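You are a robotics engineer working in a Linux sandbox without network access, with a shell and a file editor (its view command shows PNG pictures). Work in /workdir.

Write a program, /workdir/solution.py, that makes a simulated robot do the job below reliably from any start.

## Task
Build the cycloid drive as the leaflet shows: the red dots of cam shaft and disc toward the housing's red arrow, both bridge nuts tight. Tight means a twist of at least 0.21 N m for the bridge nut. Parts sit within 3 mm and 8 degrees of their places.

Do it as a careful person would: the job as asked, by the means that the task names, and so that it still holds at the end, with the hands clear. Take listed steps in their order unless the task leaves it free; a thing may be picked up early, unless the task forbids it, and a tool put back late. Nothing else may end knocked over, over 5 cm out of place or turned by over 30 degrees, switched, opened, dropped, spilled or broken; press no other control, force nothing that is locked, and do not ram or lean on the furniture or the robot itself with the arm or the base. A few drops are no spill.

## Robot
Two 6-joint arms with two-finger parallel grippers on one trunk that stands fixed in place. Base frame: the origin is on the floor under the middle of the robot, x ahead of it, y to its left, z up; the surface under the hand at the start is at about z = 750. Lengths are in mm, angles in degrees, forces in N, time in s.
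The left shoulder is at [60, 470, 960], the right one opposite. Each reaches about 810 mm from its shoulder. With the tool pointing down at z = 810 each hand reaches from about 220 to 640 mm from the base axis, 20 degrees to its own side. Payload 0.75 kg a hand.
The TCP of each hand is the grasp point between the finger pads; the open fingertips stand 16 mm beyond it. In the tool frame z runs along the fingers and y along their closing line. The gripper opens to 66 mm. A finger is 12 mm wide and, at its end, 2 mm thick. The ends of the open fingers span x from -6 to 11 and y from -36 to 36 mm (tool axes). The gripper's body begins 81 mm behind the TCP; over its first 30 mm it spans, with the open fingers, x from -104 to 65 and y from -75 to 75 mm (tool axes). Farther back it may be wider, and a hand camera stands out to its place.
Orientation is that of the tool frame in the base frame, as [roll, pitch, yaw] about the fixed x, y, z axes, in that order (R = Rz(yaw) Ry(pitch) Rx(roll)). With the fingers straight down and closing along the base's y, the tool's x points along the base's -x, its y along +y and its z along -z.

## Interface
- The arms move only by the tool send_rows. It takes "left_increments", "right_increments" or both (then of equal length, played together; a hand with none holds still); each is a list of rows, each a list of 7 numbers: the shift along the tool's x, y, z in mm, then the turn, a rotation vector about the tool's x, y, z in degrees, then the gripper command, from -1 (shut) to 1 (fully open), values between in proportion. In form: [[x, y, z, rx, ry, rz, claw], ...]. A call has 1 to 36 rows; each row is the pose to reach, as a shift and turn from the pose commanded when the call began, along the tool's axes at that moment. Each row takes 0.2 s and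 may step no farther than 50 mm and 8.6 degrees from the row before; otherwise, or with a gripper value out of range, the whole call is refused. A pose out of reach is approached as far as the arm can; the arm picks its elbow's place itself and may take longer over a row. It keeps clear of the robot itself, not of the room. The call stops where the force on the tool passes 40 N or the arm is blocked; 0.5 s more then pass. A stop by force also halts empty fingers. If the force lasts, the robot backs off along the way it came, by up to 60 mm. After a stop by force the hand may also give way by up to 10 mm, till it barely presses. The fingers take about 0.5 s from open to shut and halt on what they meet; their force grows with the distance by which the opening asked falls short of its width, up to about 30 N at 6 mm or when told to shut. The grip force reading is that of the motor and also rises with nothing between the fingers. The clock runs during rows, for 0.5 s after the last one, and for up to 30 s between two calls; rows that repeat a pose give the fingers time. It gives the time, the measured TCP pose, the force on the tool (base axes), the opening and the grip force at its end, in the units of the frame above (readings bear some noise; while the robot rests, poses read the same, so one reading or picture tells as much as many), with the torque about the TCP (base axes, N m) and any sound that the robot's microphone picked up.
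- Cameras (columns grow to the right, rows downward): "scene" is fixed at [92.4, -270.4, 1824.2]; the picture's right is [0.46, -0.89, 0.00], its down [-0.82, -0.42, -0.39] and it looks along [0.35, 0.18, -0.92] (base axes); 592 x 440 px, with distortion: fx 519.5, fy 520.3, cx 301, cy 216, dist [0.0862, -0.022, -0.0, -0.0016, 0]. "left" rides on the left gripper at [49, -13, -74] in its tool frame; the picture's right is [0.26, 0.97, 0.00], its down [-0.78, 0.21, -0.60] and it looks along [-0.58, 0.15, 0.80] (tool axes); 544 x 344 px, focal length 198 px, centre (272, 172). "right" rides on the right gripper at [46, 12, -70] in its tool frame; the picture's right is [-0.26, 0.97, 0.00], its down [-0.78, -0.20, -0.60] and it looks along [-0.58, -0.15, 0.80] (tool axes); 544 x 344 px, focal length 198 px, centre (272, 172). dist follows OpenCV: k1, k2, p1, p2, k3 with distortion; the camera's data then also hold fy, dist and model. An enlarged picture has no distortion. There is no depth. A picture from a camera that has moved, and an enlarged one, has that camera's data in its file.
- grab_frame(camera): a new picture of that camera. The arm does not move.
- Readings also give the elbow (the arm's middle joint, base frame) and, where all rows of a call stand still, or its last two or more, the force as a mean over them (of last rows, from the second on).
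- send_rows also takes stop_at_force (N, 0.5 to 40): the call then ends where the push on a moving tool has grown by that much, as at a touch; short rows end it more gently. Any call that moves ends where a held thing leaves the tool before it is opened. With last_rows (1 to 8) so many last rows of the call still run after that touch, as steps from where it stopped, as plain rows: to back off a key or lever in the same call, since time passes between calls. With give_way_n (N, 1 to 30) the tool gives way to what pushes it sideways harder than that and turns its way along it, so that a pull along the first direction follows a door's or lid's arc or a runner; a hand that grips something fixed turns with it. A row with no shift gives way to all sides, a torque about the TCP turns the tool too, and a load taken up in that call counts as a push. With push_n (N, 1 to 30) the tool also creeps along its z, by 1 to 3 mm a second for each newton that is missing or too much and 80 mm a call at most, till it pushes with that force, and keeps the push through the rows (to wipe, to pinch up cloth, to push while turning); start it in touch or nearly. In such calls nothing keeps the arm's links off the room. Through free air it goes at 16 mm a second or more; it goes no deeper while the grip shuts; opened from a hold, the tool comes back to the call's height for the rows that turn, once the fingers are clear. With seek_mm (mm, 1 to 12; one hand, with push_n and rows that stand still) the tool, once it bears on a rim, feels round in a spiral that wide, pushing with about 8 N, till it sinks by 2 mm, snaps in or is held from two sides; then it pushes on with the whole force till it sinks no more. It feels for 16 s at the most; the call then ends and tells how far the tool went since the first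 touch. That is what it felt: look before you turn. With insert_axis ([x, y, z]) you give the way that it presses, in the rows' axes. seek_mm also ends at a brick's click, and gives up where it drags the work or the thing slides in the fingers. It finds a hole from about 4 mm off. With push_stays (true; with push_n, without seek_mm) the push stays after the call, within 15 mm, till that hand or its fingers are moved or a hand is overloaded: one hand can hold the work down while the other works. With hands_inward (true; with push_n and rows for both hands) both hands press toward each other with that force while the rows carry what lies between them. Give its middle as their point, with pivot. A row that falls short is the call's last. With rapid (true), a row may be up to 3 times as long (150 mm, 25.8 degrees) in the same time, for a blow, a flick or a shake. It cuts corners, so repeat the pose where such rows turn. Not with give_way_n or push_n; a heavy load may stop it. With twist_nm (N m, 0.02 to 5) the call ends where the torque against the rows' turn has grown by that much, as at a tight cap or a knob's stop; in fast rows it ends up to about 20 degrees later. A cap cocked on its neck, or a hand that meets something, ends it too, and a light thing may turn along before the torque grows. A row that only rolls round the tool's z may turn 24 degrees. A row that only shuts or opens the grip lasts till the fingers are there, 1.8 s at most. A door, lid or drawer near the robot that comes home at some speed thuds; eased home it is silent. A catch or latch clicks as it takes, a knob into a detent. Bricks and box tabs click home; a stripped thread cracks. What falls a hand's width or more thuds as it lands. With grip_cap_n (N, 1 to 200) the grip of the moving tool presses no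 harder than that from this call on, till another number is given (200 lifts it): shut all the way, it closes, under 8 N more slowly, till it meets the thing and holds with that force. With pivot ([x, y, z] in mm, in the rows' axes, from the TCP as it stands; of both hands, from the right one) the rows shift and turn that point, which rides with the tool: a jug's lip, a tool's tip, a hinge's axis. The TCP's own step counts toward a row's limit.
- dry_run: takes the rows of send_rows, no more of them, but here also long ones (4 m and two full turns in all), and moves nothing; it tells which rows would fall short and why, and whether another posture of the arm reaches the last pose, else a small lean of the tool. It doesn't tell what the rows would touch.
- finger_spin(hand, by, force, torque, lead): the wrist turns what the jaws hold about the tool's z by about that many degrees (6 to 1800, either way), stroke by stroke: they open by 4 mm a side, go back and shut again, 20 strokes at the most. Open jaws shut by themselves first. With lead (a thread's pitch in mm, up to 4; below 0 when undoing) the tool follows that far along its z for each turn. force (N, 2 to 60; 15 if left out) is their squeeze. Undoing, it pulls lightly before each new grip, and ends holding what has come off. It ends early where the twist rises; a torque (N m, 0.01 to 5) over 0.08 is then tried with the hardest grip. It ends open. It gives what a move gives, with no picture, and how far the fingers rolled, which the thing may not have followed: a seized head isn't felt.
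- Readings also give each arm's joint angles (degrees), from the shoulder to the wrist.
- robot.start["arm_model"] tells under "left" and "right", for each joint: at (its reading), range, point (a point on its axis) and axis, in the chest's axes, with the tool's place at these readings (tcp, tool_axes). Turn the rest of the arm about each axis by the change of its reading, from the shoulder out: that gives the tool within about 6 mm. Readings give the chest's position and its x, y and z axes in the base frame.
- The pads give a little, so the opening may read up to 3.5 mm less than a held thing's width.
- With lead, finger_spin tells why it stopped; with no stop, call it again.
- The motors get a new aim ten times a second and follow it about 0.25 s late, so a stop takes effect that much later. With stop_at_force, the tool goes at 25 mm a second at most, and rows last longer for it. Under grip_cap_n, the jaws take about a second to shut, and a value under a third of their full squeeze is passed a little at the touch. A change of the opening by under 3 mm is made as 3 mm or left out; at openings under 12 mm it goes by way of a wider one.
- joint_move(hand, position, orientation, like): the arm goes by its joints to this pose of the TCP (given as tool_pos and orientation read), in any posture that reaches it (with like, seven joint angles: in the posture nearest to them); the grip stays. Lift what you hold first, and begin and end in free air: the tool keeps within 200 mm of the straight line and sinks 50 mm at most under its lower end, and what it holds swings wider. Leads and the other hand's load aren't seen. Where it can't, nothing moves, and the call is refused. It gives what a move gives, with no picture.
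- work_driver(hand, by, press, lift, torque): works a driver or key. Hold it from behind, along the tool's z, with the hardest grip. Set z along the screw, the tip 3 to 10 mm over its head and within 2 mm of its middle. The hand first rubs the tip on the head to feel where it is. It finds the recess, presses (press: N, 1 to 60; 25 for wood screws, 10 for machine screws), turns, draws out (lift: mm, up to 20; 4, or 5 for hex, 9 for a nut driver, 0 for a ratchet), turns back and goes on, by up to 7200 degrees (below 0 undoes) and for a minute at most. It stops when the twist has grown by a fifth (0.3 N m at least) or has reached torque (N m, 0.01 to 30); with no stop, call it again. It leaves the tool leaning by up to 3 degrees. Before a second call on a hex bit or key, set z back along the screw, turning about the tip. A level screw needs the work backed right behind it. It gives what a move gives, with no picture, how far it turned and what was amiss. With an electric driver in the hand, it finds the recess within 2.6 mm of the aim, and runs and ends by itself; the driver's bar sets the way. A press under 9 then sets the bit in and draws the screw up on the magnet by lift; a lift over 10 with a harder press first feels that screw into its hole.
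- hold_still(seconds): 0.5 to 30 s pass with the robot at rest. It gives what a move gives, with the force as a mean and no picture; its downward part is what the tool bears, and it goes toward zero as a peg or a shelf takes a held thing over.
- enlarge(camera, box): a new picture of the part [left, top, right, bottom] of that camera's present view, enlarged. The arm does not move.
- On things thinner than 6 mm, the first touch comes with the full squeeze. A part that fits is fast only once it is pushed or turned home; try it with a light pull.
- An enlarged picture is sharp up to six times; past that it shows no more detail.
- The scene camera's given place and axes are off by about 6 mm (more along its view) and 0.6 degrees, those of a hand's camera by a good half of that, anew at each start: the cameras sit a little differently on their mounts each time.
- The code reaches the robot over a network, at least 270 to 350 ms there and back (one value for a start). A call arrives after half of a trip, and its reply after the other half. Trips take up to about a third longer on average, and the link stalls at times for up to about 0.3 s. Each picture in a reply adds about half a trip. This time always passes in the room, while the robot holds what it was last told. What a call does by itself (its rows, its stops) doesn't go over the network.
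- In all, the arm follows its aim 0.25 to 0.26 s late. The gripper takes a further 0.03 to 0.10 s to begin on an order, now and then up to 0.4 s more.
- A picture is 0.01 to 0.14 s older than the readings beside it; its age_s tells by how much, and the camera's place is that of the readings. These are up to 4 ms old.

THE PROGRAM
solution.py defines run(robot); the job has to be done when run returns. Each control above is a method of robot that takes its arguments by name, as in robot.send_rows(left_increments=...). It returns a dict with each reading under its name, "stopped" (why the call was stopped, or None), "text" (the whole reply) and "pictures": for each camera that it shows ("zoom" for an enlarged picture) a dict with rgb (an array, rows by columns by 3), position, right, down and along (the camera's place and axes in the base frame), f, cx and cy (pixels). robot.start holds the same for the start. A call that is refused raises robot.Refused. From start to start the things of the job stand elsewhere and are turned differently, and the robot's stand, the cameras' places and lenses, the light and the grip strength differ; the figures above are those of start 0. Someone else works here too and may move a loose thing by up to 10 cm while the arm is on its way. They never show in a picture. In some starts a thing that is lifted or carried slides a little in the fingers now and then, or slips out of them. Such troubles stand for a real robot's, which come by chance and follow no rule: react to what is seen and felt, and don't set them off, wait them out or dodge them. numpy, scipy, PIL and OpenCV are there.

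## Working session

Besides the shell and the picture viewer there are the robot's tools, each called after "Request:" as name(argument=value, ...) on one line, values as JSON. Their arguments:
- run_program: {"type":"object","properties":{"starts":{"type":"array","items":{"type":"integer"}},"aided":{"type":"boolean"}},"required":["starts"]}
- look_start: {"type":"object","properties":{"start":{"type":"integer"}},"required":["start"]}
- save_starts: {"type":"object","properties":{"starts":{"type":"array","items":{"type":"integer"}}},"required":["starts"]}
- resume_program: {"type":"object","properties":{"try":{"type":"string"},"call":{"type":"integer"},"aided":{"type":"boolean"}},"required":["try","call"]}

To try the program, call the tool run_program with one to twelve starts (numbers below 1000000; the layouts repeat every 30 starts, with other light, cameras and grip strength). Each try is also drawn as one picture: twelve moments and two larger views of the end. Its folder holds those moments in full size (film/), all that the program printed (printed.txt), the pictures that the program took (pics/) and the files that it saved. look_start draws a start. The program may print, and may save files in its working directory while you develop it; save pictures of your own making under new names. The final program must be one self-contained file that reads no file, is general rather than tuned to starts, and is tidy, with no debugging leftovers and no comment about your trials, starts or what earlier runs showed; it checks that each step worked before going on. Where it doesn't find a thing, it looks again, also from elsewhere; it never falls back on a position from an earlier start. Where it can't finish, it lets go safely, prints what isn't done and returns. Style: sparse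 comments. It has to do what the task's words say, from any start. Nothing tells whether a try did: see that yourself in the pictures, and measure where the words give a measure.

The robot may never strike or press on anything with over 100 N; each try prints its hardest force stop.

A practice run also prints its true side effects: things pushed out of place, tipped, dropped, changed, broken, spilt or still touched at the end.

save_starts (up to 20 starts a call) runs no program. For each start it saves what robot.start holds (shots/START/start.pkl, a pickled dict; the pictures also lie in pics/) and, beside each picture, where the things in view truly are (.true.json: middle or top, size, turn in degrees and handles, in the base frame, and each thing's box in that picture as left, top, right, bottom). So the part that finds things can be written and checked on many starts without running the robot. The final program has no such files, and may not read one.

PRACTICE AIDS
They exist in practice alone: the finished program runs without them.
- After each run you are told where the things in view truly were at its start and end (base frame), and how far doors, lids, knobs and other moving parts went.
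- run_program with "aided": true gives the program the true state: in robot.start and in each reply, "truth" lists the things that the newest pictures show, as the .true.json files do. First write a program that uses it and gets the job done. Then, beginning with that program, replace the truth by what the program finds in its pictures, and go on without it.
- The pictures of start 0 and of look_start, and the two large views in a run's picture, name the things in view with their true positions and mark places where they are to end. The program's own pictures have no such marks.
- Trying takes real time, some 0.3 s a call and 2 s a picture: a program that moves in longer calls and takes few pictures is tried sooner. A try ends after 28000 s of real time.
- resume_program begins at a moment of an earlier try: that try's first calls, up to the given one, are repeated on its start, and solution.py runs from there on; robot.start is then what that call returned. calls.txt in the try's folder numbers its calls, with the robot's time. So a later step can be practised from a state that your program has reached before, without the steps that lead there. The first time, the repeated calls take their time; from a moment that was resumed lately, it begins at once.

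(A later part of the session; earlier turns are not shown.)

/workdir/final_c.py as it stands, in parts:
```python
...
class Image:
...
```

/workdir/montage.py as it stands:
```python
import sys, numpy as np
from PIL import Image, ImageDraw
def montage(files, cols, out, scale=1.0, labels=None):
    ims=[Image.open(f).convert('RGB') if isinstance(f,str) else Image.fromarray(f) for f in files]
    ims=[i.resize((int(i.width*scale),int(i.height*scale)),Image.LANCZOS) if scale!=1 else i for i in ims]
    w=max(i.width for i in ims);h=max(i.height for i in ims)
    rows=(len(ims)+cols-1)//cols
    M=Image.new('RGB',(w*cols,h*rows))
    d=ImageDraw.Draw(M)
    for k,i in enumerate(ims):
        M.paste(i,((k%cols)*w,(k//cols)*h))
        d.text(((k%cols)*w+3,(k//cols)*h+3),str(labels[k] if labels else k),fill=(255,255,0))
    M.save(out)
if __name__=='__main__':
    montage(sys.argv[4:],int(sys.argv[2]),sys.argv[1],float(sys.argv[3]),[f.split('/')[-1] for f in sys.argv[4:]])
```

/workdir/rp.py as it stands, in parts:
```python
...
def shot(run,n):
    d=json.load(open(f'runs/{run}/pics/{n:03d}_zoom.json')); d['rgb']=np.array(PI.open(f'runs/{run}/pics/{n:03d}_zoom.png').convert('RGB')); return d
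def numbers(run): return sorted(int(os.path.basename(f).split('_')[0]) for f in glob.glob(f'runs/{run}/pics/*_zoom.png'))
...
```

Request:
run_program(starts=[200,201,202,203,204,205,206,207,208,209,210,211])

```text
start 200: the program ran to its end; ended at 2685 s after 1445 calls; force stops 0; side effects: none; picture: runs/060_start200/film.png
truly, at the start (base frame, mm): drive housing middle [318.0, -152.0, 786.0], turned 60.0 degrees; ring pin middle [343.0, 252.0, 771.0], turned 174.0 degrees; ring pin middle [400.0, 146.0, 771.0], turned 161.0 degrees; ring pin middle [376.0, 269.0, 763.0], turned -53.0 degrees; ring pin middle [441.0, 271.0, 763.0], turned -84.0 degrees; ring pin middle [204.0, 227.0, 756.0], turned 101.0 degrees; ring pin middle [359.0, 90.0, 771.0], turned 11.0 degrees; ring pin middle [244.0, 160.0, 771.0], turned -15.0 degrees; ring pin middle [333.0, 103.0, 771.0], turned -4.0 degrees; ring pin middle [287.0, 136.0, 771.0], turned 111.0 degrees; cam shaft middle [195.0, 39.0, 759.0], turned 116.0 degrees; bronze bush middle [459.0, 28.0, 768.0], turned 65.0 degrees; lobed disc middle [307.0, -379.0, 768.0], turned -12.0 degrees; output flange middle [325.0, -497.0, 779.0], turned -67.0 degrees; bridge plate middle [430.0, -421.0, 770.0], turned -82.0 degrees; bridge nut middle [288.0, 269.0, 759.0], turned 3.0 degrees
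truly, at the end (base frame, mm): drive housing middle [317.0, -153.0, 786.0], turned 59.0 degrees; ring pin middle [278.0, -175.0, 781.0], turned -82.0 degrees; ring pin middle [289.0, -118.0, 781.0], turned 131.0 degrees; ring pin middle [347.0, -118.0, 781.0], turned 24.0 degrees; ring pin middle [318.0, -108.0, 781.0], turned -131.0 degrees; ring pin middle [332.0, -195.0, 781.0], turned -117.0 degrees; ring pin middle [362.0, -145.0, 781.0], turned -3.0 degrees; ring pin middle [273.0, -145.0, 781.0], turned 134.0 degrees; ring pin middle [301.0, -195.0, 781.0], turned -20.0 degrees; ring pin middle [356.0, -176.0, 781.0], turned 81.0 degrees; cam shaft middle [320.0, -155.0, 796.0], turned 52.0 degrees; bronze bush middle [320.0, -155.0, 786.0], turned 63.0 degrees; lobed disc middle [320.0, -155.0, 786.0], turned 60.0 degrees; output flange middle [317.0, -153.0, 799.0], turned -30.0 degrees; bridge plate middle [317.0, -153.0, 807.0], turned -121.0 degrees; bridge nut middle [352.0, -94.0, 820.0], turned 77.0 degrees
The drive is built and both nuts are tight.

start 201: the program ran to its end; ended at 2779 s after 1506 calls; force stops 0; side effects: none; picture: runs/060_start201/film.png
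truly, at the start (base frame, mm): drive housing middle [297.0, -68.0, 786.0], turned -108.0 degrees; ring pin middle [452.0, 245.0, 771.0], turned -53.0 degrees; ring pin middle [281.0, 209.0, 771.0], turned -167.0 degrees; ring pin middle [257.0, 374.0, 756.0], turned 15.0 degrees; ring pin middle [409.0, 201.0, 771.0], turned 179.0 degrees; ring pin middle [386.0, 238.0, 771.0], turned 135.0 degrees; ring pin middle [357.0, 216.0, 771.0], turned 1.0 degrees; ring pin middle [348.0, 374.0, 756.0], turned -9.0 degrees; ring pin middle [248.0, 297.0, 771.0], turned -93.0 degrees; ring pin middle [317.0, 359.0, 771.0], turned -179.0 degrees; cam shaft middle [315.0, 134.0, 786.0], turned 80.0 degrees; bronze bush middle [381.0, 113.0, 765.0], turned -111.0 degrees; lobed disc middle [308.0, -237.0, 768.0], turned -172.0 degrees; output flange middle [288.0, -422.0, 779.0], turned 97.0 degrees; bridge plate middle [435.0, -326.0, 770.0], turned -91.0 degrees; bridge nut middle [395.0, 369.0, 759.0], turned -93.0 degrees
truly, at the end (base frame, mm): drive housing middle [297.0, -68.0, 786.0], turned -108.0 degrees; ring pin middle [342.0, -66.0, 781.0], turned -84.0 degrees; ring pin middle [303.0, -23.0, 781.0], turned 115.0 degrees; ring pin middle [332.0, -95.0, 781.0], turned 20.0 degrees; ring pin middle [255.0, -85.0, 781.0], turned 147.0 degrees; ring pin middle [276.0, -108.0, 781.0], turned 87.0 degrees; ring pin middle [254.0, -55.0, 781.0], turned -32.0 degrees; ring pin middle [307.0, -112.0, 781.0], turned -153.0 degrees; ring pin middle [273.0, -30.0, 781.0], turned -113.0 degrees; ring pin middle [330.0, -38.0, 781.0], turned 150.0 degrees; cam shaft middle [294.0, -67.0, 796.0], turned -109.0 degrees; bronze bush middle [294.0, -67.0, 786.0], turned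 -105.0 degrees; lobed disc middle [295.0, -66.0, 786.0], turned -107.0 degrees; output flange middle [296.0, -68.0, 799.0], turned 163.0 degrees; bridge plate middle [296.0, -69.0, 807.0], turned -107.0 degrees; bridge nut middle [277.0, -133.0, 820.0], turned 2.0 degrees
The drive is built and both nuts are tight.

start 202: the program ran to its end; ended at 2215 s after 1185 calls; force stops 0; side effects: none; picture: runs/060_start202/film.png
truly, at the start (base frame, mm): drive housing middle [292.0, -39.0, 786.0], turned 146.0 degrees; ring pin middle [326.0, 324.0, 771.0], turned 177.0 degrees; ring pin middle [277.0, 212.0, 771.0], turned 106.0 degrees; ring pin middle [359.0, 344.0, 771.0], turned -74.0 degrees; ring pin middle [391.0, 192.0, 771.0], turned -176.0 degrees; ring pin middle [275.0, 338.0, 771.0], turned 23.0 degrees; ring pin middle [389.0, 387.0, 756.0], turned -171.0 degrees; ring pin middle [337.0, 207.0, 771.0], turned 67.0 degrees; ring pin middle [440.0, 346.0, 771.0], turned 124.0 degrees; ring pin middle [346.0, 283.0, 771.0], turned -67.0 degrees; cam shaft middle [450.0, 175.0, 786.0], turned -63.0 degrees; bronze bush middle [328.0, 166.0, 768.0], turned -119.0 degrees; lobed disc middle [301.0, -219.0, 766.0], turned -88.0 degrees; output flange middle [295.0, -416.0, 779.0], turned -125.0 degrees; bridge plate middle [431.0, -348.0, 770.0], turned -87.0 degrees; bridge nut middle [264.0, 296.0, 765.0], turned -106.0 degrees
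truly, at the end (base frame, mm): drive housing middle [292.0, -40.0, 786.0], turned 144.0 degrees; ring pin middle [289.0, 5.0, 781.0], turned 142.0 degrees; ring pin middle [318.0, -3.0, 781.0], turned -111.0 degrees; ring pin middle [280.0, -83.0, 781.0], turned 164.0 degrees; ring pin middle [311.0, -81.0, 781.0], turned 173.0 degrees; ring pin middle [255.0, -65.0, 781.0], turned 76.0 degrees; ring pin middle [336.0, -29.0, 781.0], turned -102.0 degrees; cam shaft middle [294.0, -37.0, 796.0], turned 145.0 degrees; lobed disc middle [294.0, -38.0, 786.0], turned 144.0 degrees; output flange middle [292.0, -40.0, 799.0], turned -35.0 degrees; bridge plate middle [292.0, -40.0, 807.0], turned -36.0 degrees; bridge nut middle [237.0, 0.0, 820.0], turned -21.0 degrees; bridge nut middle [347.0, -80.0, 820.0], turned -24.0 degrees; kitting board middle [361.0, -352.0, 757.0], turned -87.0 degrees; table scale tare button middle [444.0, 620.0, 769.0], slid to -0.0 (shut 0.0, open 2.0); grey plug middle [228.0, -670.0, 765.0], turned -90.0 degrees
truly, parts that move: table scale tare button slides from 0 (shut) to 2 (open) mm: -0 at the start, -0 to -0 on the way, -0 at the end
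The drive is built and both nuts are tight.

start 203: the program ran to its end; ended at 4714 s after 2625 calls; force stops 0; side effects: cd nut0 on the floor; picture: runs/060_start203/film.png
truly, at the start (base frame, mm): drive housing middle [405.0, -15.0, 786.0], turned -128.0 degrees; ring pin middle [438.0, 335.0, 771.0], turned -137.0 degrees; ring pin middle [459.0, 276.0, 771.0], turned -146.0 degrees; ring pin middle [391.0, 425.0, 763.0], turned 91.0 degrees; ring pin middle [406.0, 362.0, 771.0], turned -81.0 degrees; ring pin middle [382.0, 266.0, 771.0], turned 109.0 degrees; ring pin middle [349.0, 409.0, 771.0], turned 141.0 degrees; ring pin middle [464.0, 242.0, 771.0], turned 93.0 degrees; ring pin middle [334.0, 352.0, 771.0], turned 154.0 degrees; ring pin middle [363.0, 237.0, 771.0], turned 108.0 degrees; cam shaft middle [317.0, 220.0, 778.0], turned 106.0 degrees; bronze bush middle [317.0, 313.0, 764.0], turned -100.0 degrees; lobed disc middle [337.0, -214.0, 768.0], turned 54.0 degrees; output flange middle [385.0, -335.0, 779.0], turned -86.0 degrees; bridge plate middle [510.0, -299.0, 770.0], turned -101.0 degrees; bridge nut middle [441.0, 420.0, 759.0], turned -10.0 degrees
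truly, at the end (base frame, mm): drive housing middle [403.0, -12.0, 786.0], turned -128.0 degrees; ring pin middle [445.0, 5.0, 781.0], turned 170.0 degrees; ring pin middle [425.0, 27.0, 781.0], turned -110.0 degrees; ring pin middle [446.0, -27.0, 781.0], turned 54.0 degrees; ring pin middle [368.0, 15.0, 781.0], turned -118.0 degrees; ring pin middle [428.0, -50.0, 781.0], turned 110.0 degrees; ring pin middle [394.0, 32.0, 781.0], turned 102.0 degrees; ring pin middle [370.0, -43.0, 781.0], turned 55.0 degrees; ring pin middle [358.0, -14.0, 781.0], turned 108.0 degrees; ring pin middle [397.0, -57.0, 781.0], turned 80.0 degrees; cam shaft middle [401.0, -11.0, 796.0], turned -127.0 degrees; bronze bush middle [401.0, -11.0, 786.0], turned 24.0 degrees; lobed disc middle [401.0, -11.0, 786.0], turned -128.0 degrees; output flange middle [403.0, -13.0, 799.0], turned -38.0 degrees; bridge plate middle [403.0, -13.0, 807.0], turned -128.0 degrees; bridge nut middle [239.0, 77.0, 7.0], turned -31.0 degrees
Not done: the nuts; no bridge nut was found.

start 204: the program ran to its end; ended at 2303 s after 1239 calls; force stops 0; side effects: none; picture: runs/060_start204/film.png
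truly, at the start (base frame, mm): drive housing middle [346.0, -97.0, 786.0], turned -17.0 degrees; ring pin middle [336.0, 197.0, 771.0], turned -55.0 degrees; ring pin middle [241.0, 109.0, 771.0], turned -63.0 degrees; ring pin middle [405.0, 260.0, 771.0], turned 89.0 degrees; ring pin middle [331.0, 113.0, 771.0], turned -113.0 degrees; ring pin middle [246.0, 143.0, 771.0], turned 39.0 degrees; ring pin middle [336.0, 147.0, 771.0], turned 57.0 degrees; ring pin middle [374.0, 210.0, 771.0], turned -45.0 degrees; ring pin middle [442.0, 252.0, 771.0], turned 123.0 degrees; ring pin middle [236.0, 259.0, 771.0], turned -153.0 degrees; cam shaft middle [426.0, 72.0, 786.0], turned 167.0 degrees; bronze bush middle [477.0, 208.0, 765.0], turned -84.0 degrees; lobed disc middle [229.0, -336.0, 766.0], turned -83.0 degrees; output flange middle [340.0, -515.0, 779.0], turned -100.0 degrees; bridge plate middle [430.0, -439.0, 770.0], turned -87.0 degrees; bridge nut middle [292.0, 254.0, 765.0], turned 3.0 degrees
truly, at the end (base frame, mm): drive housing middle [345.0, -97.0, 786.0], turned -19.0 degrees; ring pin middle [373.0, -61.0, 781.0], turned -53.0 degrees; ring pin middle [361.0, -139.0, 781.0], turned -111.0 degrees; ring pin middle [330.0, -139.0, 781.0], turned -129.0 degrees; ring pin middle [390.0, -88.0, 781.0], turned 38.0 degrees; ring pin middle [307.0, -120.0, 781.0], turned 88.0 degrees; ring pin middle [345.0, -52.0, 781.0], turned -169.0 degrees; bronze bush middle [344.0, -100.0, 786.0], turned 12.0 degrees; lobed disc middle [344.0, -100.0, 786.0], turned -19.0 degrees; output flange middle [346.0, -97.0, 799.0], turned -19.0 degrees; bridge plate middle [345.0, -97.0, 807.0], turned 161.0 degrees; bridge nut middle [281.0, -74.0, 820.0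], turned 20.0 degrees; bridge nut middle [410.0, -119.0, 820.0], turned -27.0 degrees; kitting board middle [360.0, -442.0, 757.0], turned -87.0 degrees; table scale tare button middle [444.0, 520.0, 769.0], slid to -0.0 (shut 0.0, open 2.0); table scale middle [530.0, 575.0, 759.0], turned -90.0 degrees
truly, parts that move: table scale tare button slides from 0 (shut) to 2 (open) mm: -0 at the start, -0 to -0 on the way, -0 at the end
The drive is built and both nuts are tight.

start 205: the program ran to its end; ended at 2129 s after 1148 calls; force stops 0; side effects: none; picture: runs/060_start205/film.png
truly, at the start (base frame, mm): drive housing middle [387.0, 4.0, 786.0], turned -155.0 degrees; ring pin middle [289.0, 427.0, 756.0], turned 4.0 degrees; ring pin middle [502.0, 395.0, 771.0], turned 67.0 degrees; ring pin middle [326.0, 425.0, 763.0], turned -128.0 degrees; ring pin middle [258.0, 347.0, 756.0], turned 91.0 degrees; ring pin middle [483.0, 264.0, 771.0], turned 25.0 degrees; ring pin middle [346.0, 391.0, 771.0], turned -41.0 degrees; ring pin middle [287.0, 315.0, 771.0], turned -109.0 degrees; ring pin middle [472.0, 419.0, 763.0], turned 68.0 degrees; ring pin middle [281.0, 285.0, 771.0], turned 17.0 degrees; cam shaft middle [532.0, 269.0, 778.0], turned 3.0 degrees; bronze bush middle [399.0, 156.0, 764.0], turned 128.0 degrees; lobed disc middle [303.0, -184.0, 768.0], turned 59.0 degrees; output flange middle [381.0, -393.0, 779.0], turned 169.0 degrees; bridge plate middle [460.0, -293.0, 770.0], turned -85.0 degrees; bridge nut middle [337.0, 336.0, 765.0], turned -116.0 degrees
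truly, at the end (base frame, mm): drive housing middle [386.0, 5.0, 786.0], turned -155.0 degrees; ring pin middle [430.0, 1.0, 781.0], turned 135.0 degrees; ring pin middle [390.0, -40.0, 781.0], turned 14.0 degrees; ring pin middle [367.0, 46.0, 781.0], turned -178.0 degrees; ring pin middle [417.0, -27.0, 781.0], turned -103.0 degrees; ring pin middle [360.0, -31.0, 781.0], turned 3.0 degrees; ring pin middle [423.0, 31.0, 781.0], turned -49.0 degrees; ring pin middle [342.0, -6.0, 781.0], turned -175.0 degrees; ring pin middle [398.0, 49.0, 781.0], turned 31.0 degrees; ring pin middle [345.0, 25.0, 781.0], turned 12.0 degrees; cam shaft middle [385.0, 8.0, 796.0], turned -155.0 degrees; bronze bush middle [384.0, 8.0, 786.0], turned 130.0 degrees; lobed disc middle [384.0, 8.0, 786.0], turned -155.0 degrees; output flange middle [386.0, 5.0, 799.0], turned -155.0 degrees; bridge plate middle [386.0, 5.0, 807.0], turned -155.0 degrees; bridge nut middle [324.0, -23.0, 820.0], turned -22.0 degrees
The drive is built and both nuts are tight.

start 206: the program ran to its end; ended at 2484 s after 1333 calls; force stops 2, the hardest at 40 N; side effects: none; picture: runs/060_start206/film.png
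truly, at the start (base frame, mm): drive housing middle [398.0, -10.0, 786.0], turned -1.0 degrees; ring pin middle [298.0, 288.0, 771.0], turned -135.0 degrees; ring pin middle [416.0, 367.0, 771.0], turned 167.0 degrees; ring pin middle [286.0, 250.0, 771.0], turned 164.0 degrees; ring pin middle [481.0, 303.0, 771.0], turned 48.0 degrees; ring pin middle [387.0, 341.0, 771.0], turned -40.0 degrees; ring pin middle [421.0, 423.0, 756.0], turned -2.0 degrees; ring pin middle [497.0, 426.0, 756.0], turned 179.0 degrees; ring pin middle [258.0, 368.0, 756.0], turned 90.0 degrees; ring pin middle [348.0, 256.0, 771.0], turned 173.0 degrees; cam shaft middle [266.0, 185.0, 778.0], turned 152.0 degrees; bronze bush middle [399.0, 219.0, 768.0], turned 164.0 degrees; lobed disc middle [359.0, -157.0, 766.0], turned 121.0 degrees; output flange middle [345.0, -366.0, 779.0], turned -140.0 degrees; bridge plate middle [489.0, -283.0, 770.0], turned -86.0 degrees; bridge nut middle [389.0, 271.0, 765.0], turned 36.0 degrees
truly, at the end (base frame, mm): drive housing middle [403.0, -16.0, 786.0], turned -5.0 degrees; ring pin middle [391.0, 27.0, 781.0], turned -156.0 degrees; ring pin middle [443.0, 3.0, 781.0], turned 130.0 degrees; ring pin middle [366.0, 9.0, 781.0], turned 144.0 degrees; ring pin middle [371.0, -48.0, 781.0], turned 12.0 degrees; ring pin middle [422.0, 24.0, 781.0], turned -75.0 degrees; ring pin middle [446.0, -28.0, 781.0], turned 45.0 degrees; ring pin middle [429.0, -53.0, 781.0], turned -149.0 degrees; ring pin middle [358.0, -21.0, 781.0], turned -163.0 degrees; bronze bush middle [402.0, -19.0, 786.0], turned 145.0 degrees; lobed disc middle [403.0, -19.0, 786.0], turned -5.0 degrees; output flange middle [403.0, -16.0, 799.0], turned -95.0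 degrees; bridge plate middle [403.0, -17.0, 807.0], turned 175.0 degrees; bridge nut middle [335.0, -11.0, 820.0], turned 131.0 degrees; bridge nut middle [471.0, -22.0, 820.0], turned 23.0 degrees; grey plug middle [278.0, -620.0, 765.0], turned -90.0 degrees
The drive is built and both nuts are tight.

start 207: the program ran to its end; ended at 2551 s after 1433 calls; force stops 0; side effects: none; picture: runs/060_start207/film.png
truly, at the start (base frame, mm): drive housing middle [322.0, -118.0, 786.0], turned 0.0 degrees; ring pin middle [477.0, 275.0, 763.0], turned 122.0 degrees; ring pin middle [336.0, 205.0, 771.0], turned 90.0 degrees; ring pin middle [288.0, 199.0, 771.0], turned 73.0 degrees; ring pin middle [262.0, 246.0, 756.0], turned -90.0 degrees; ring pin middle [423.0, 123.0, 771.0], turned 77.0 degrees; ring pin middle [287.0, 274.0, 763.0], turned -84.0 degrees; ring pin middle [311.0, 88.0, 771.0], turned -176.0 degrees; ring pin middle [304.0, 231.0, 771.0], turned -18.0 degrees; ring pin middle [361.0, 235.0, 771.0], turned -159.0 degrees; cam shaft middle [552.0, 31.0, 759.0], turned -89.0 degrees; bronze bush middle [533.0, 192.0, 764.0], turned -110.0 degrees; lobed disc middle [396.0, -341.0, 768.0], turned -93.0 degrees; output flange middle [332.0, -544.0, 779.0], turned 86.0 degrees; bridge plate middle [480.0, -463.0, 770.0], turned -92.0 degrees; bridge nut middle [379.0, 100.0, 765.0], turned 168.0 degrees
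truly, at the end (base frame, mm): drive housing middle [321.0, -122.0, 786.0], turned 0.0 degrees; ring pin middle [360.0, -99.0, 781.0], turned 92.0 degrees; ring pin middle [306.0, -80.0, 781.0], turned 76.0 degrees; ring pin middle [350.0, -156.0, 781.0], turned -153.0 degrees; ring pin middle [277.0, -129.0, 781.0], turned 92.0 degrees; ring pin middle [336.0, -80.0, 781.0], turned 46.0 degrees; ring pin middle [292.0, -156.0, 781.0], turned 34.0 degrees; ring pin middle [282.0, -100.0, 781.0], turned -176.0 degrees; ring pin middle [321.0, -167.0, 781.0], turned -32.0 degrees; ring pin middle [365.0, -129.0, 781.0], turned 127.0 degrees; cam shaft middle [321.0, -125.0, 796.0], turned 2.0 degrees; bronze bush middle [320.0, -125.0, 786.0], turned -150.0 degrees; lobed disc middle [320.0, -125.0, 786.0], turned 0.0 degrees; output flange middle [320.0, -122.0, 799.0], turned -180.0 degrees; bridge plate middle [320.0, -122.0, 807.0], turned -180.0 degrees; bridge nut middle [253.0, -122.0, 820.0], turned 162.0 degrees
The drive is built and both nuts are tight.

start 208: the program ran to its end; ended at 2880 s after 1591 calls; force stops 0; side effects: none; picture: runs/060_start208/film.png
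truly, at the start (base frame, mm): drive housing middle [298.0, -51.0, 786.0], turned -104.0 degrees; ring pin middle [313.0, 245.0, 771.0], turned -11.0 degrees; ring pin middle [419.0, 215.0, 771.0], turned 121.0 degrees; ring pin middle [409.0, 354.0, 771.0], turned -124.0 degrees; ring pin middle [451.0, 258.0, 771.0], turned 150.0 degrees; ring pin middle [265.0, 385.0, 756.0], turned 161.0 degrees; ring pin middle [421.0, 186.0, 771.0], turned 141.0 degrees; ring pin middle [288.0, 356.0, 771.0], turned -149.0 degrees; ring pin middle [246.0, 230.0, 771.0], turned -21.0 degrees; ring pin middle [223.0, 284.0, 763.0], turned 123.0 degrees; cam shaft middle [516.0, 231.0, 759.0], turned -91.0 degrees; bronze bush middle [482.0, 329.0, 764.0], turned 77.0 degrees; lobed disc middle [243.0, -244.0, 766.0], turned 176.0 degrees; output flange middle [292.0, -350.0, 779.0], turned 114.0 degrees; bridge plate middle [426.0, -378.0, 770.0], turned -91.0 degrees; bridge nut middle [395.0, 299.0, 765.0], turned -159.0 degrees
truly, at the end (base frame, mm): drive housing middle [298.0, -51.0, 786.0], turned -104.0 degrees; ring pin middle [254.0, -41.0, 781.0], turned -39.0 degrees; ring pin middle [343.0, -47.0, 781.0], turned 109.0 degrees; ring pin middle [329.0, -19.0, 781.0], turned -165.0 degrees; ring pin middle [258.0, -71.0, 781.0], turned 107.0 degrees; ring pin middle [280.0, -93.0, 781.0], turned 113.0 degrees; ring pin middle [271.0, -15.0, 781.0], turned 168.0 degrees; ring pin middle [336.0, -77.0, 781.0], turned -127.0 degrees; cam shaft middle [295.0, -50.0, 796.0], turned -103.0 degrees; bronze bush middle [295.0, -51.0, 786.0], turned -72.0 degrees; lobed disc middle [296.0, -51.0, 786.0], turned -104.0 degrees; output flange middle [298.0, -51.0, 799.0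], turned 166.0 degrees; bridge plate middle [298.0, -51.0, 807.0], turned 76.0 degrees; bridge nut middle [314.0, 15.0, 820.0], turned -60.0 degrees; bridge nut middle [282.0, -117.0, 820.0], turned -134.0 degrees; kitting board middle [357.0, -377.0, 757.0], turned -91.0 degrees
The drive is built and both nuts are tight.

start 209: the program ran to its end; ended at 2332 s after 1227 calls; force stops 0; side effects: none; picture: runs/060_start209/film.png
truly, at the start (base frame, mm): drive housing middle [375.0, -87.0, 786.0], turned -18.0 degrees; ring pin middle [422.0, 371.0, 763.0], turned 14.0 degrees; ring pin middle [285.0, 374.0, 763.0], turned 14.0 degrees; ring pin middle [454.0, 255.0, 771.0], turned 115.0 degrees; ring pin middle [463.0, 379.0, 756.0], turned 4.0 degrees; ring pin middle [494.0, 373.0, 763.0], turned -73.0 degrees; ring pin middle [416.0, 246.0, 771.0], turned 173.0 degrees; ring pin middle [349.0, 359.0, 771.0], turned 134.0 degrees; ring pin middle [488.0, 197.0, 771.0], turned 149.0 degrees; ring pin middle [387.0, 373.0, 756.0], turned 0.0 degrees; cam shaft middle [511.0, 108.0, 778.0], turned 92.0 degrees; bronze bush middle [528.0, 253.0, 765.0], turned -97.0 degrees; lobed disc middle [349.0, -256.0, 768.0], turned 50.0 degrees; output flange middle [336.0, -414.0, 779.0], turned -3.0 degrees; bridge plate middle [471.0, -342.0, 770.0], turned -98.0 degrees; bridge nut middle [483.0, 300.0, 765.0], turned -90.0 degrees
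truly, at the end (base frame, mm): drive housing middle [374.0, -87.0, 786.0], turned -21.0 degrees; ring pin middle [346.0, -52.0, 781.0], turned -36.0 degrees; ring pin middle [419.0, -79.0, 781.0], turned 129.0 degrees; ring pin middle [375.0, -42.0, 781.0], turned 80.0 degrees; ring pin middle [413.0, -109.0, 781.0], turned -169.0 degrees; ring pin middle [403.0, -52.0, 781.0], turned -122.0 degrees; ring pin middle [330.0, -78.0, 781.0], turned 170.0 degrees; ring pin middle [359.0, -129.0, 781.0], turned -80.0 degrees; ring pin middle [335.0, -109.0, 781.0], turned 113.0 degrees; ring pin middle [389.0, -129.0, 781.0], turned 40.0 degrees; cam shaft middle [373.0, -90.0, 796.0], turned -19.0 degrees; bronze bush middle [373.0, -90.0, 786.0], turned 175.0 degrees; lobed disc middle [373.0, -90.0, 786.0], turned -21.0 degrees; output flange middle [374.0, -87.0, 799.0], turned 69.0 degrees; bridge plate middle [374.0, -87.0, 807.0], turned 159.0 degrees; bridge nut middle [438.0, -110.0, 820.0], turned 0.0 degrees
The drive is built and both nuts are tight.

start 210: the program ran to its end; ended at 2531 s after 1380 calls; force stops 0; side effects: none; picture: runs/060_start210/film.png
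truly, at the start (base frame, mm): drive housing middle [417.0, -135.0, 786.0], turned 105.0 degrees; ring pin middle [338.0, 223.0, 771.0], turned 4.0 degrees; ring pin middle [370.0, 236.0, 771.0], turned 165.0 degrees; ring pin middle [317.0, 99.0, 756.0], turned 90.0 degrees; ring pin middle [390.0, 181.0, 771.0], turned 94.0 degrees; ring pin middle [551.0, 241.0, 771.0], turned -51.0 degrees; ring pin middle [364.0, 193.0, 771.0], turned 157.0 degrees; ring pin middle [533.0, 150.0, 771.0], turned -48.0 degrees; ring pin middle [486.0, 133.0, 771.0], turned -25.0 degrees; ring pin middle [485.0, 287.0, 756.0], turned -41.0 degrees; cam shaft middle [582.0, 11.0, 778.0], turned -148.0 degrees; bronze bush middle [321.0, 23.0, 764.0], turned 68.0 degrees; lobed disc middle [440.0, -310.0, 767.0], turned 47.0 degrees; output flange middle [426.0, -539.0, 779.0], turned 78.0 degrees; bridge plate middle [524.0, -442.0, 770.0], turned -95.0 degrees; bridge nut middle [432.0, 121.0, 765.0], turned 123.0 degrees
truly, at the end (base frame, mm): drive housing middle [415.0, -136.0, 786.0], turned 104.0 degrees; ring pin middle [442.0, -100.0, 781.0], turned 153.0 degrees; ring pin middle [434.0, -177.0, 781.0], turned 149.0 degrees; ring pin middle [456.0, -155.0, 781.0], turned 58.0 degrees; ring pin middle [378.0, -162.0, 781.0], turned 80.0 degrees; ring pin middle [412.0, -91.0, 781.0], turned -63.0 degrees; ring pin middle [403.0, -180.0, 781.0], turned 126.0 degrees; ring pin middle [371.0, -132.0, 781.0], turned -77.0 degrees; ring pin middle [384.0, -104.0, 781.0], turned -11.0 degrees; ring pin middle [459.0, -125.0, 781.0], turned -38.0 degrees; cam shaft middle [418.0, -136.0, 796.0], turned 103.0 degrees; bronze bush middle [418.0, -136.0, 786.0], turned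 -4.0 degrees; lobed disc middle [418.0, -135.0, 786.0], turned 104.0 degrees; output flange middle [415.0, -137.0, 799.0], turned 105.0 degrees; bridge plate middle [415.0, -136.0, 807.0], turned -76.0 degrees; bridge nut middle [432.0, -202.0, 820.0], turned -159.0 degrees
The drive is built and both nuts are tight.

start 211: the program ran to its end; ended at 2022 s after 1090 calls; force stops 0; side effects: none; picture: runs/060_start211/film.png
truly, at the start (base frame, mm): drive housing middle [319.0, -23.0, 786.0], turned 32.0 degrees; ring pin middle [305.0, 189.0, 771.0], turned 20.0 degrees; ring pin middle [376.0, 291.0, 771.0], turned -170.0 degrees; ring pin middle [335.0, 377.0, 756.0], turned -5.0 degrees; ring pin middle [295.0, 374.0, 763.0], turned 26.0 degrees; ring pin middle [412.0, 278.0, 771.0], turned 144.0 degrees; ring pin middle [413.0, 322.0, 771.0], turned -168.0 degrees; ring pin middle [296.0, 312.0, 771.0], turned -64.0 degrees; ring pin middle [464.0, 367.0, 763.0], turned -117.0 degrees; ring pin middle [366.0, 208.0, 771.0], turned 176.0 degrees; cam shaft middle [468.0, 79.0, 759.0], turned -175.0 degrees; bronze bush middle [491.0, 169.0, 768.0], turned -78.0 degrees; lobed disc middle [338.0, -241.0, 767.0], turned -135.0 degrees; output flange middle [357.0, -431.0, 779.0], turned -82.0 degrees; bridge plate middle [478.0, -385.0, 770.0], turned -97.0 degrees; bridge nut middle [472.0, 299.0, 765.0], turned -113.0 degrees
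truly, at the end (base frame, mm): drive housing middle [318.0, -21.0, 786.0], turned 32.0 degrees; ring pin middle [283.0, 6.0, 781.0], turned 116.0 degrees; ring pin middle [342.0, -60.0, 781.0], turned -85.0 degrees; ring pin middle [309.0, 23.0, 781.0], turned -3.0 degrees; ring pin middle [311.0, -66.0, 781.0], turned 109.0 degrees; ring pin middle [284.0, -52.0, 781.0], turned -151.0 degrees; ring pin middle [273.0, -23.0, 781.0], turned -95.0 degrees; ring pin middle [339.0, 18.0, 781.0], turned -160.0 degrees; cam shaft middle [319.0, -24.0, 796.0], turned 30.0 degrees; bronze bush middle [319.0, -24.0, 786.0], turned -105.0 degrees; lobed disc middle [319.0, -24.0, 786.0], turned 32.0 degrees; output flange middle [317.0, -22.0, 799.0], turned -58.0 degrees; bridge plate middle [318.0, -22.0, 807.0], turned -148.0 degrees; bridge nut middle [375.0, 15.0, 820.0], turned 1.0 degrees; bridge nut middle [260.0, -57.0, 820.0], turned 3.0 degrees; kitting board middle [409.0, -377.0, 757.0], turned -97.0 degrees
The drive is built and both nuts are tight.
```

```bash
cd /workdir; ls runs/060_start200 runs/060_start200/film; tail -5 runs/060_start200/calls.txt | cut -c1-250; for s in 200 201 202 203 204 205 206 207 208 209 210 211; do echo -n "$s: "; grep -c joint_move runs/060_start$s/calls.txt; done; grep -n "joint_move\|stop" runs/060_start203/calls.txt | cut -c1-200 | head -30; python3 -c "
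from PIL import Image
print(Image.open('runs/060_start200/film.png').size)"
```

```text
runs/060_start200:
calls.txt
film
film.png
pics
printed.txt
solution.py

runs/060_start200/film:
00_0s.png
01_47s.png
02_131s.png
03_215s.png
04_445s.png
05_683s.png
06_935s.png
07_1163s.png
08_1591s.png
09_1958s.png
10_2535s.png
11_2685s.png
1441 2676.6 s hold_still
1442 2676.9 s enlarge
1443 2678.4 s hold_still
1444 2678.7 s enlarge
1445 2684.7 s send_rows
200: 2
201: 3
202: 3
203: 3
204: 2
205: 2
206: 4
207: 4
208: 4
209: 2
210: 3
211: 2
1:1 1.5 s joint_move
2:2 4.4 s joint_move
1016:1016 1854.5 s joint_move
(1280, 1000)
```

View /workdir/runs/060_start203/film.png

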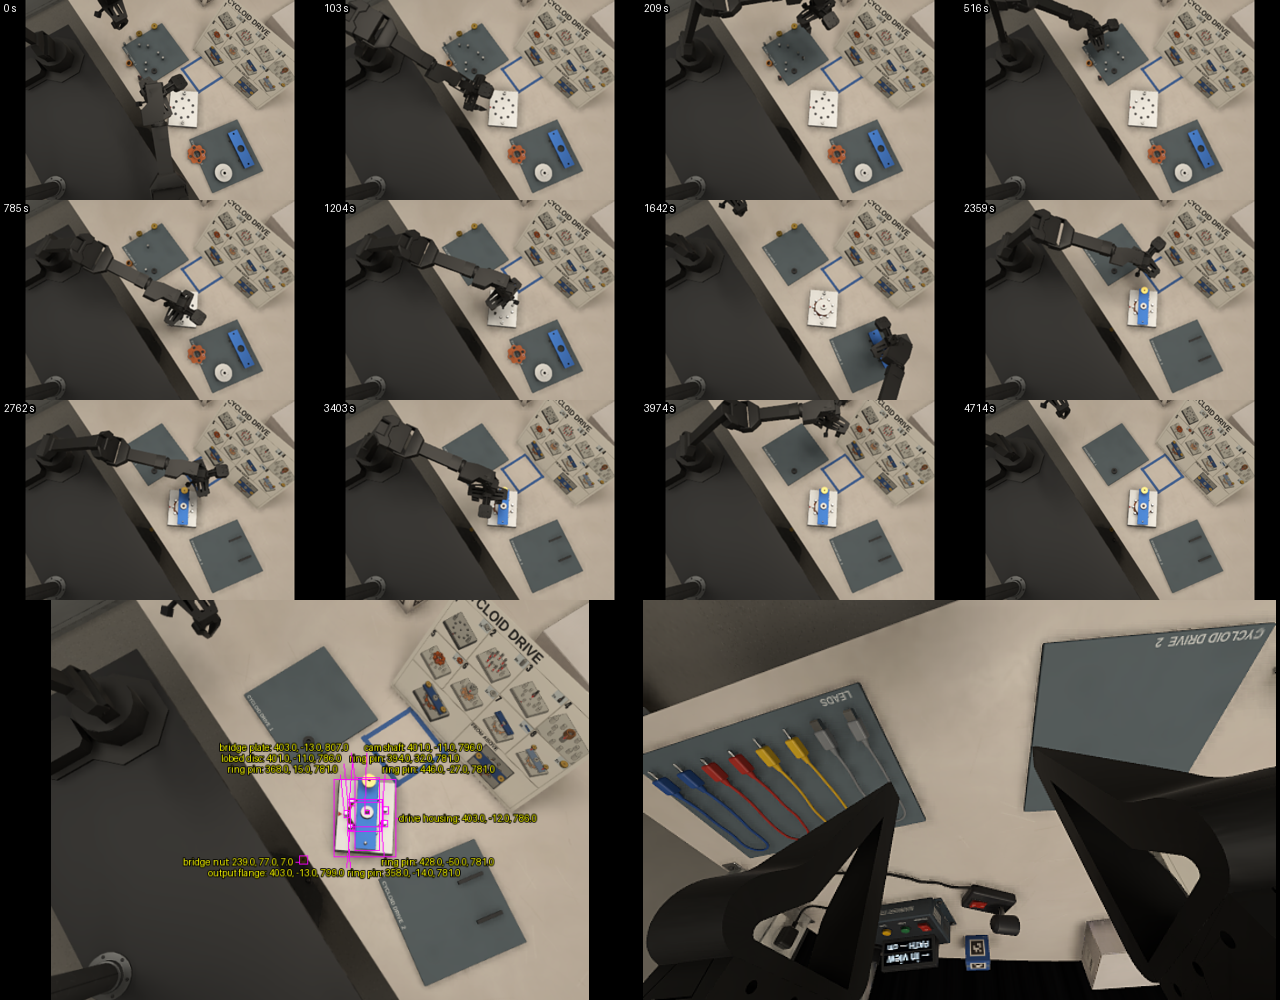

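```bash
cd /workdir; sed -n 985,1035p runs/060_start203/calls.txt | tr '\n' ';'; python3 - <<'E'
from rp import *
from montage import montage
run='060_start203'
calls=[l.split() for l in open(f'runs/{run}/calls.txt')]
en=[int(c[0]) for c in calls if c[3]=='enlarge']
ns=numbers(run); print(len(en),len(ns))
pairs=[(c,n) for c,n in zip(en,ns) if 975<c<1080][:32]
for c,n in pairs: print(c,n,shot(run,n)['position'])
montage([f'runs/{run}/pics/{n:03d}_zoom.png' for c,n in pairs],8,'v/m.png',0.36,[f'call {c}' for c,n in pairs])
ims=[];lab=[]
from PIL import Image
for s in range(200,212):
    f=sorted(glob.glob(f'runs/060_start{s}/film/*.png'))[-1]
    im=Image.open(f).convert('RGB'); print(im.size,end=' ')
    a=np.array(im).astype(int)
    m=(a[...,2]>a[...,0]+55)&(a[...,2]>a[...,1]+20)
    m=cv2.erode(m.astype(np.uint8),np.ones((5,5),np.uint8))
    k,l,st,ce=cv2.connectedComponentsWithStats(cv2.dilate(m,np.ones((21,21),np.uint8)))
    c=ce[1+np.argmax(st[1:,4])] if k>1 else (im.width/2,im.height/2)
    r=im.width//9
    ims.append(np.array(im.crop((int(c[0]-r),int(c[1]-r),int(c[0]+r),int(c[1]+r))).resize((330,330),Image.LANCZOS))); lab.append(s)
montage(ims,4,'v/ends.png',1,lab)
E
```

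```text
985 1789.8 s send_rows;986 1791.2 s send_rows;987 1792.7 s send_rows;988 1794.4 s send_rows;989 1800.7 s send_rows;990 1802.1 s hold_still;991 1802.5 s enlarge;992 1804.4 s send_rows;993 1806.1 s send_rows;994 1807.9 s send_rows;995 1809.3 s send_rows;996 1811.1 s send_rows;997 1813.2 s send_rows;998 1816.8 s send_rows;999 1818.2 s hold_still;1000 1818.6 s enlarge;1001 1823.0 s send_rows;1002 1824.4 s hold_still;1003 1824.8 s enlarge;1004 1831.7 s send_rows;1005 1832.2 s dry_run;1006 1837.7 s send_rows;1007 1839.1 s hold_still;1008 1839.4 s enlarge;1009 1841.3 s send_rows;1010 1843.0 s send_rows;1011 1844.7 s send_rows;1012 1846.2 s send_rows;1013 1848.0 s send_rows;1014 1851.1 s send_rows;1015 1853.4 s send_rows;1016 1854.5 s joint_move;1017 1856.9 s send_rows;1018 1858.4 s hold_still;1019 1858.7 s enlarge;1020 1861.2 s send_rows;1021 1862.6 s hold_still;1022 1863.0 s enlarge;1023 1865.4 s send_rows;1024 1866.8 s hold_still;1025 1867.1 s enlarge;1026 1869.7 s send_rows;1027 1871.1 s hold_still;1028 1871.5 s enlarge;1029 1875.7 s send_rows;1030 1877.1 s hold_still;1031 1877.5 s enlarge;1032 1879.7 s send_rows;1033 1881.1 s hold_still;1034 1881.5 s enlarge;1035 1883.3 s send_rows;777 777
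976 1043 [400.6, 364.7, 950.5]
979 1046 [399.0, 492.7, 944.1]
983 1050 [390.9, 403.4, 881.4]
991 1058 [257.8, 51.5, 862.6]
1000 1067 [219.9, 23.6, 943.3]
1003 1071 [334.9, 84.7, 944.0]
1008 1076 [311.5, -34.8, 875.6]
1019 1087 [284.7, -196.3, 989.0]
1022 1090 [416.9, -208.6, 989.9]
1025 1093 [311.6, -282.5, 988.5]
1028 1096 [435.5, -137.5, 990.0]
1031 1099 [270.6, -94.1, 988.5]
1034 1102 [125.9, -127.0, 987.9]
1037 1105 [83.6, -134.6, 987.8]
1040 1108 [336.8, -75.8, 990.6]
1043 1111 [88.3, -102.2, 984.0]
1046 1114 [90.8, -59.1, 987.7]
1049 1117 [86.5, -188.8, 987.5]
1053 1121 [277.6, 78.9, 992.0]
1056 1124 [140.2, 107.1, 992.6]
1059 1128 [84.7, 121.5, 994.1]
1062 1131 [361.2, 74.1, 995.0]
1065 1134 [377.1, 190.2, 994.9]
1068 1137 [248.8, 187.5, 994.9]
1071 1140 [300.6, 276.4, 993.8]
1074 1143 [325.5, 26.1, 966.2]
1077 1146 [412.1, 94.3, 966.5]
(640, 400) (640, 400) (640, 400) (640, 400) (640, 400) (640, 400) (640, 400) (640, 400) (640, 400) (640, 400) (640, 400) (640, 400) 
```

View /workdir/v/m.png

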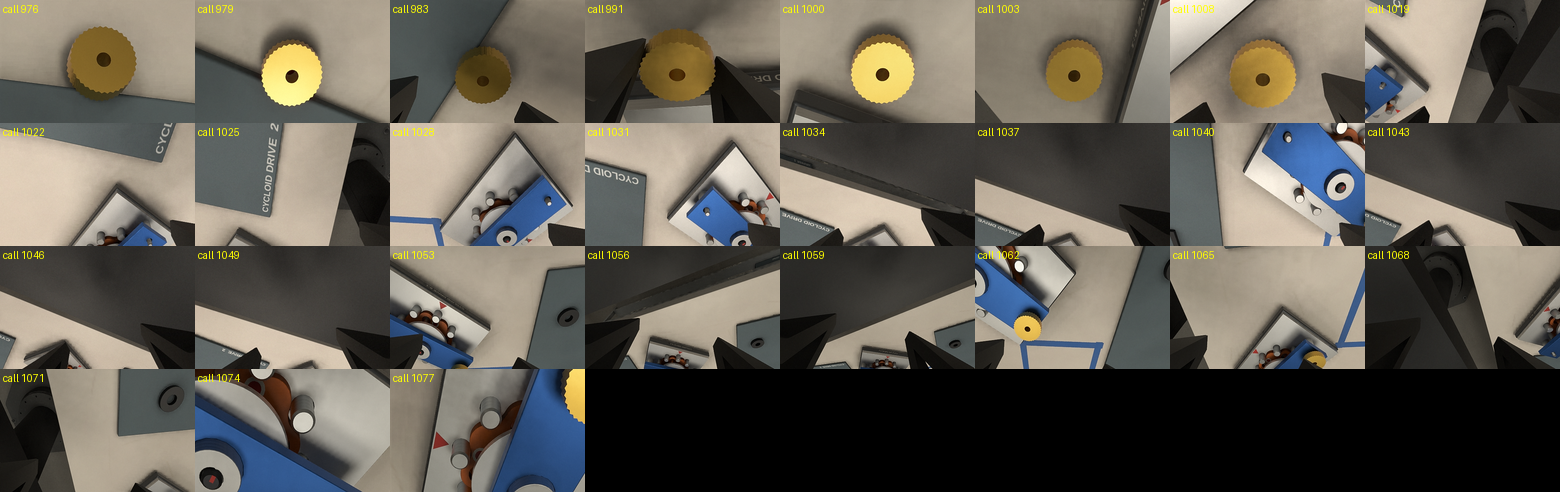

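View /workdir/v/ends.png

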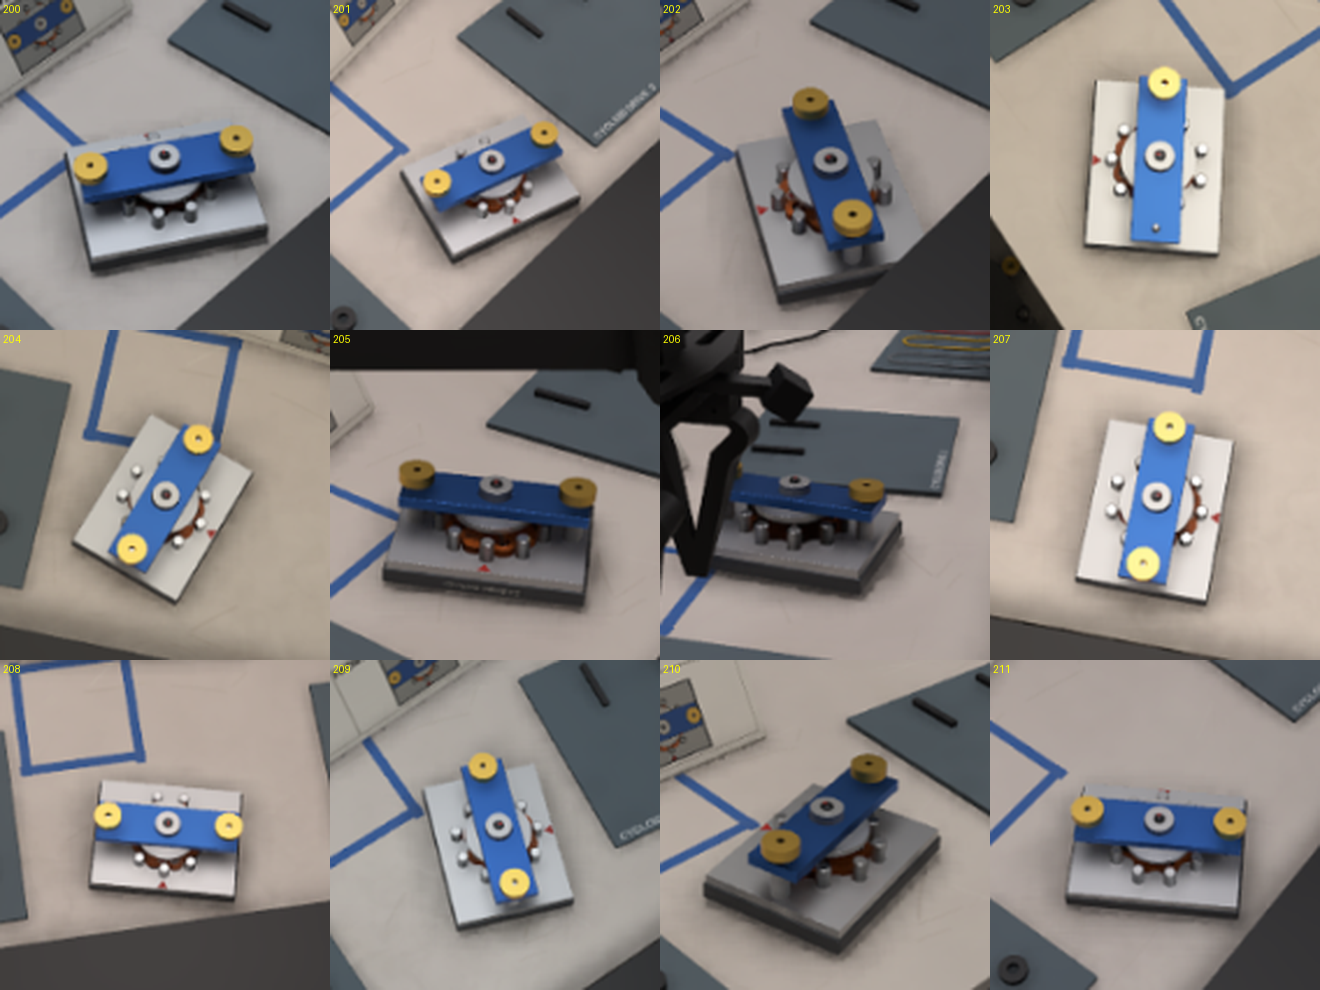

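```bash
cd /workdir; cmp solution.py runs/060_start211/solution.py && echo same; grep -n "joint_move" solution.py; grep -n "def send" -A32 src/40_arm.py; python3 - <<'E'
from rp import *
from montage import montage
files=[];lab=[]
for s in (201,202,206,207,208,210):
    run=f'060_start{s}'
    calls=[l.split() for l in open(f'runs/{run}/calls.txt')]
    en=[int(c[0]) for c in calls if c[3]=='enlarge']; ns=numbers(run)
    for j in [int(c[0]) for c in calls if c[3]=='joint_move'][2:]:
        k=int(np.searchsorted(en,j))
        for i in (k-1,k,k+1,k+2):
            files.append(f'runs/{run}/pics/{ns[i]:03d}_zoom.png'); lab.append(f'{s} stop {j}: call {en[i]}')
montage(files,8,'v/m.png',0.36,lab)
E
```

```text
same
891:        self.read(self.robot.joint_move(hand=self.side, position=pose[:3, 3].tolist(), orientation=angles.tolist(),
190:    def send(self, path):
191-        """Plays a list of joint aims, one a row."""
192-        for first in range(0, len(path), 36):
193-            rows, self.aim = self.rows_for(path[first:first + 36]), path[first:first + 36][-1]
194-            reason = self.play(rows)
195-            lag = gap(self.linkage.pose(self.joints), self.linkage.pose(self.aim))
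196-            if reason or "out of reach" in self.reply["text"] or norm(lag[:3]) > 45 or norm(lag[3:]) > 9 * DEG:
197-                self.back_off()
198-                raise Stopped(reason or "a pose was out of reach")
199-
200-    def stride(self, start, end, pace):
201-        """Joint aims from start to end, in steps no longer than pace mm."""
202-        poses = self.linkage.pose(start + np.linspace(0, 1, 9)[:, None] * (end - start))
203-        steps = np.array([gap(a, b) for a, b in zip(poses, poses[1:])])
204-        rows = 8 * max(np.linalg.norm(steps[:, :3], axis=1).max() / pace,
205-                       np.linalg.norm(steps[:, 3:], axis=1).max() / (min(8.0, pace / 2) * DEG))
206-        count = int(rows) + 1
207-        return list(start + (np.arange(1, count + 1) / count)[:, None] * (end - start))
208-
209-    def lead(self, joints, ways):
210-        """The aim that brings the joints there when they move these ways."""
211-        torques = self.linkage.torques(joints)
212-        return joints + ways * (PLAY + PLAY_PER_LOAD * np.abs(torques)) - DROOP_PER_LOAD * torques
213-
214-    def go(self, stations, pace=45.0, onward=False):
215-        """Moves through these joint stations. Onward, it keeps the lead that the aim has now."""
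216-        trim = self.aim - self.lead(self.joints, self.ways) if onward else 0.0
217-        path, last = [self.aim], self.joints
218-        for joints, step in zip(stations, np.broadcast_to(pace, len(stations))):
219-            ways = np.where(np.abs(joints - last) > 0.02 * DEG, np.sign(joints - last), self.ways)
220-            if (ways != self.ways).any():
221-                path += self.stride(path[-1], self.lead(last, ways) + trim, 45.0)
222-            path += self.stride(path[-1], self.lead(joints, ways) + trim, step)
```

View /workdir/v/m.png

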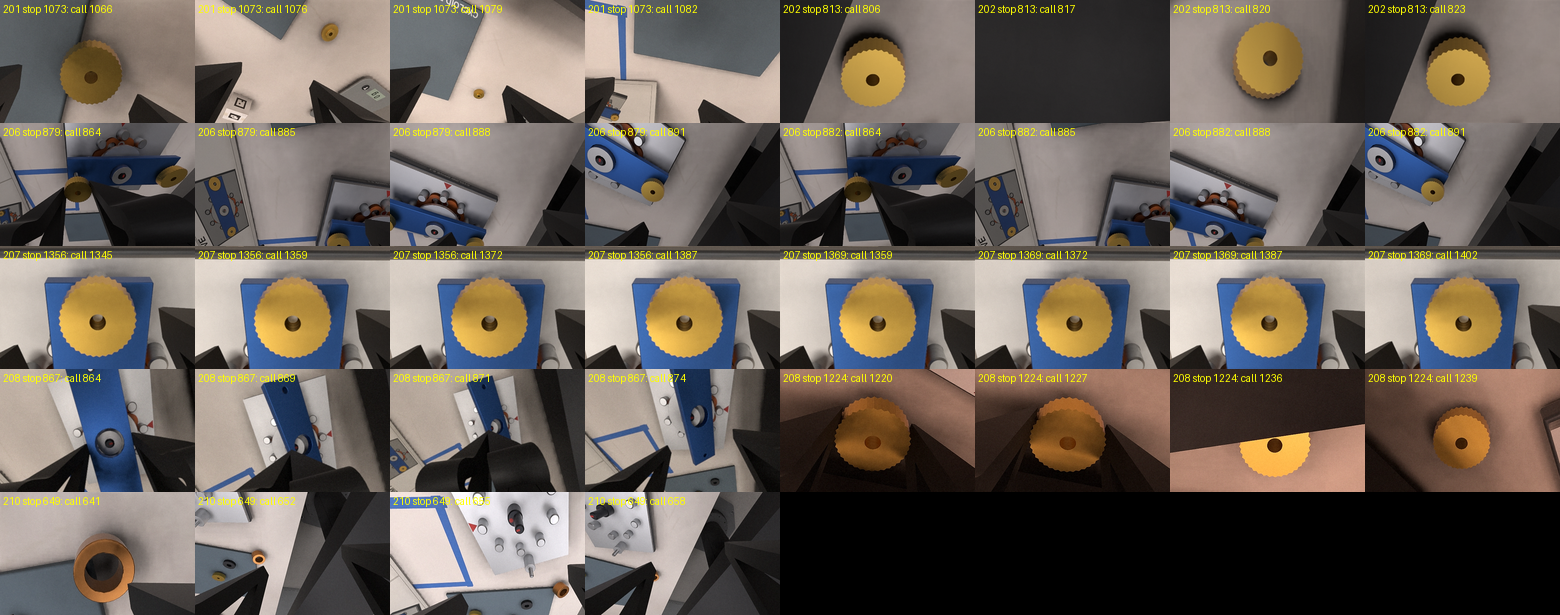

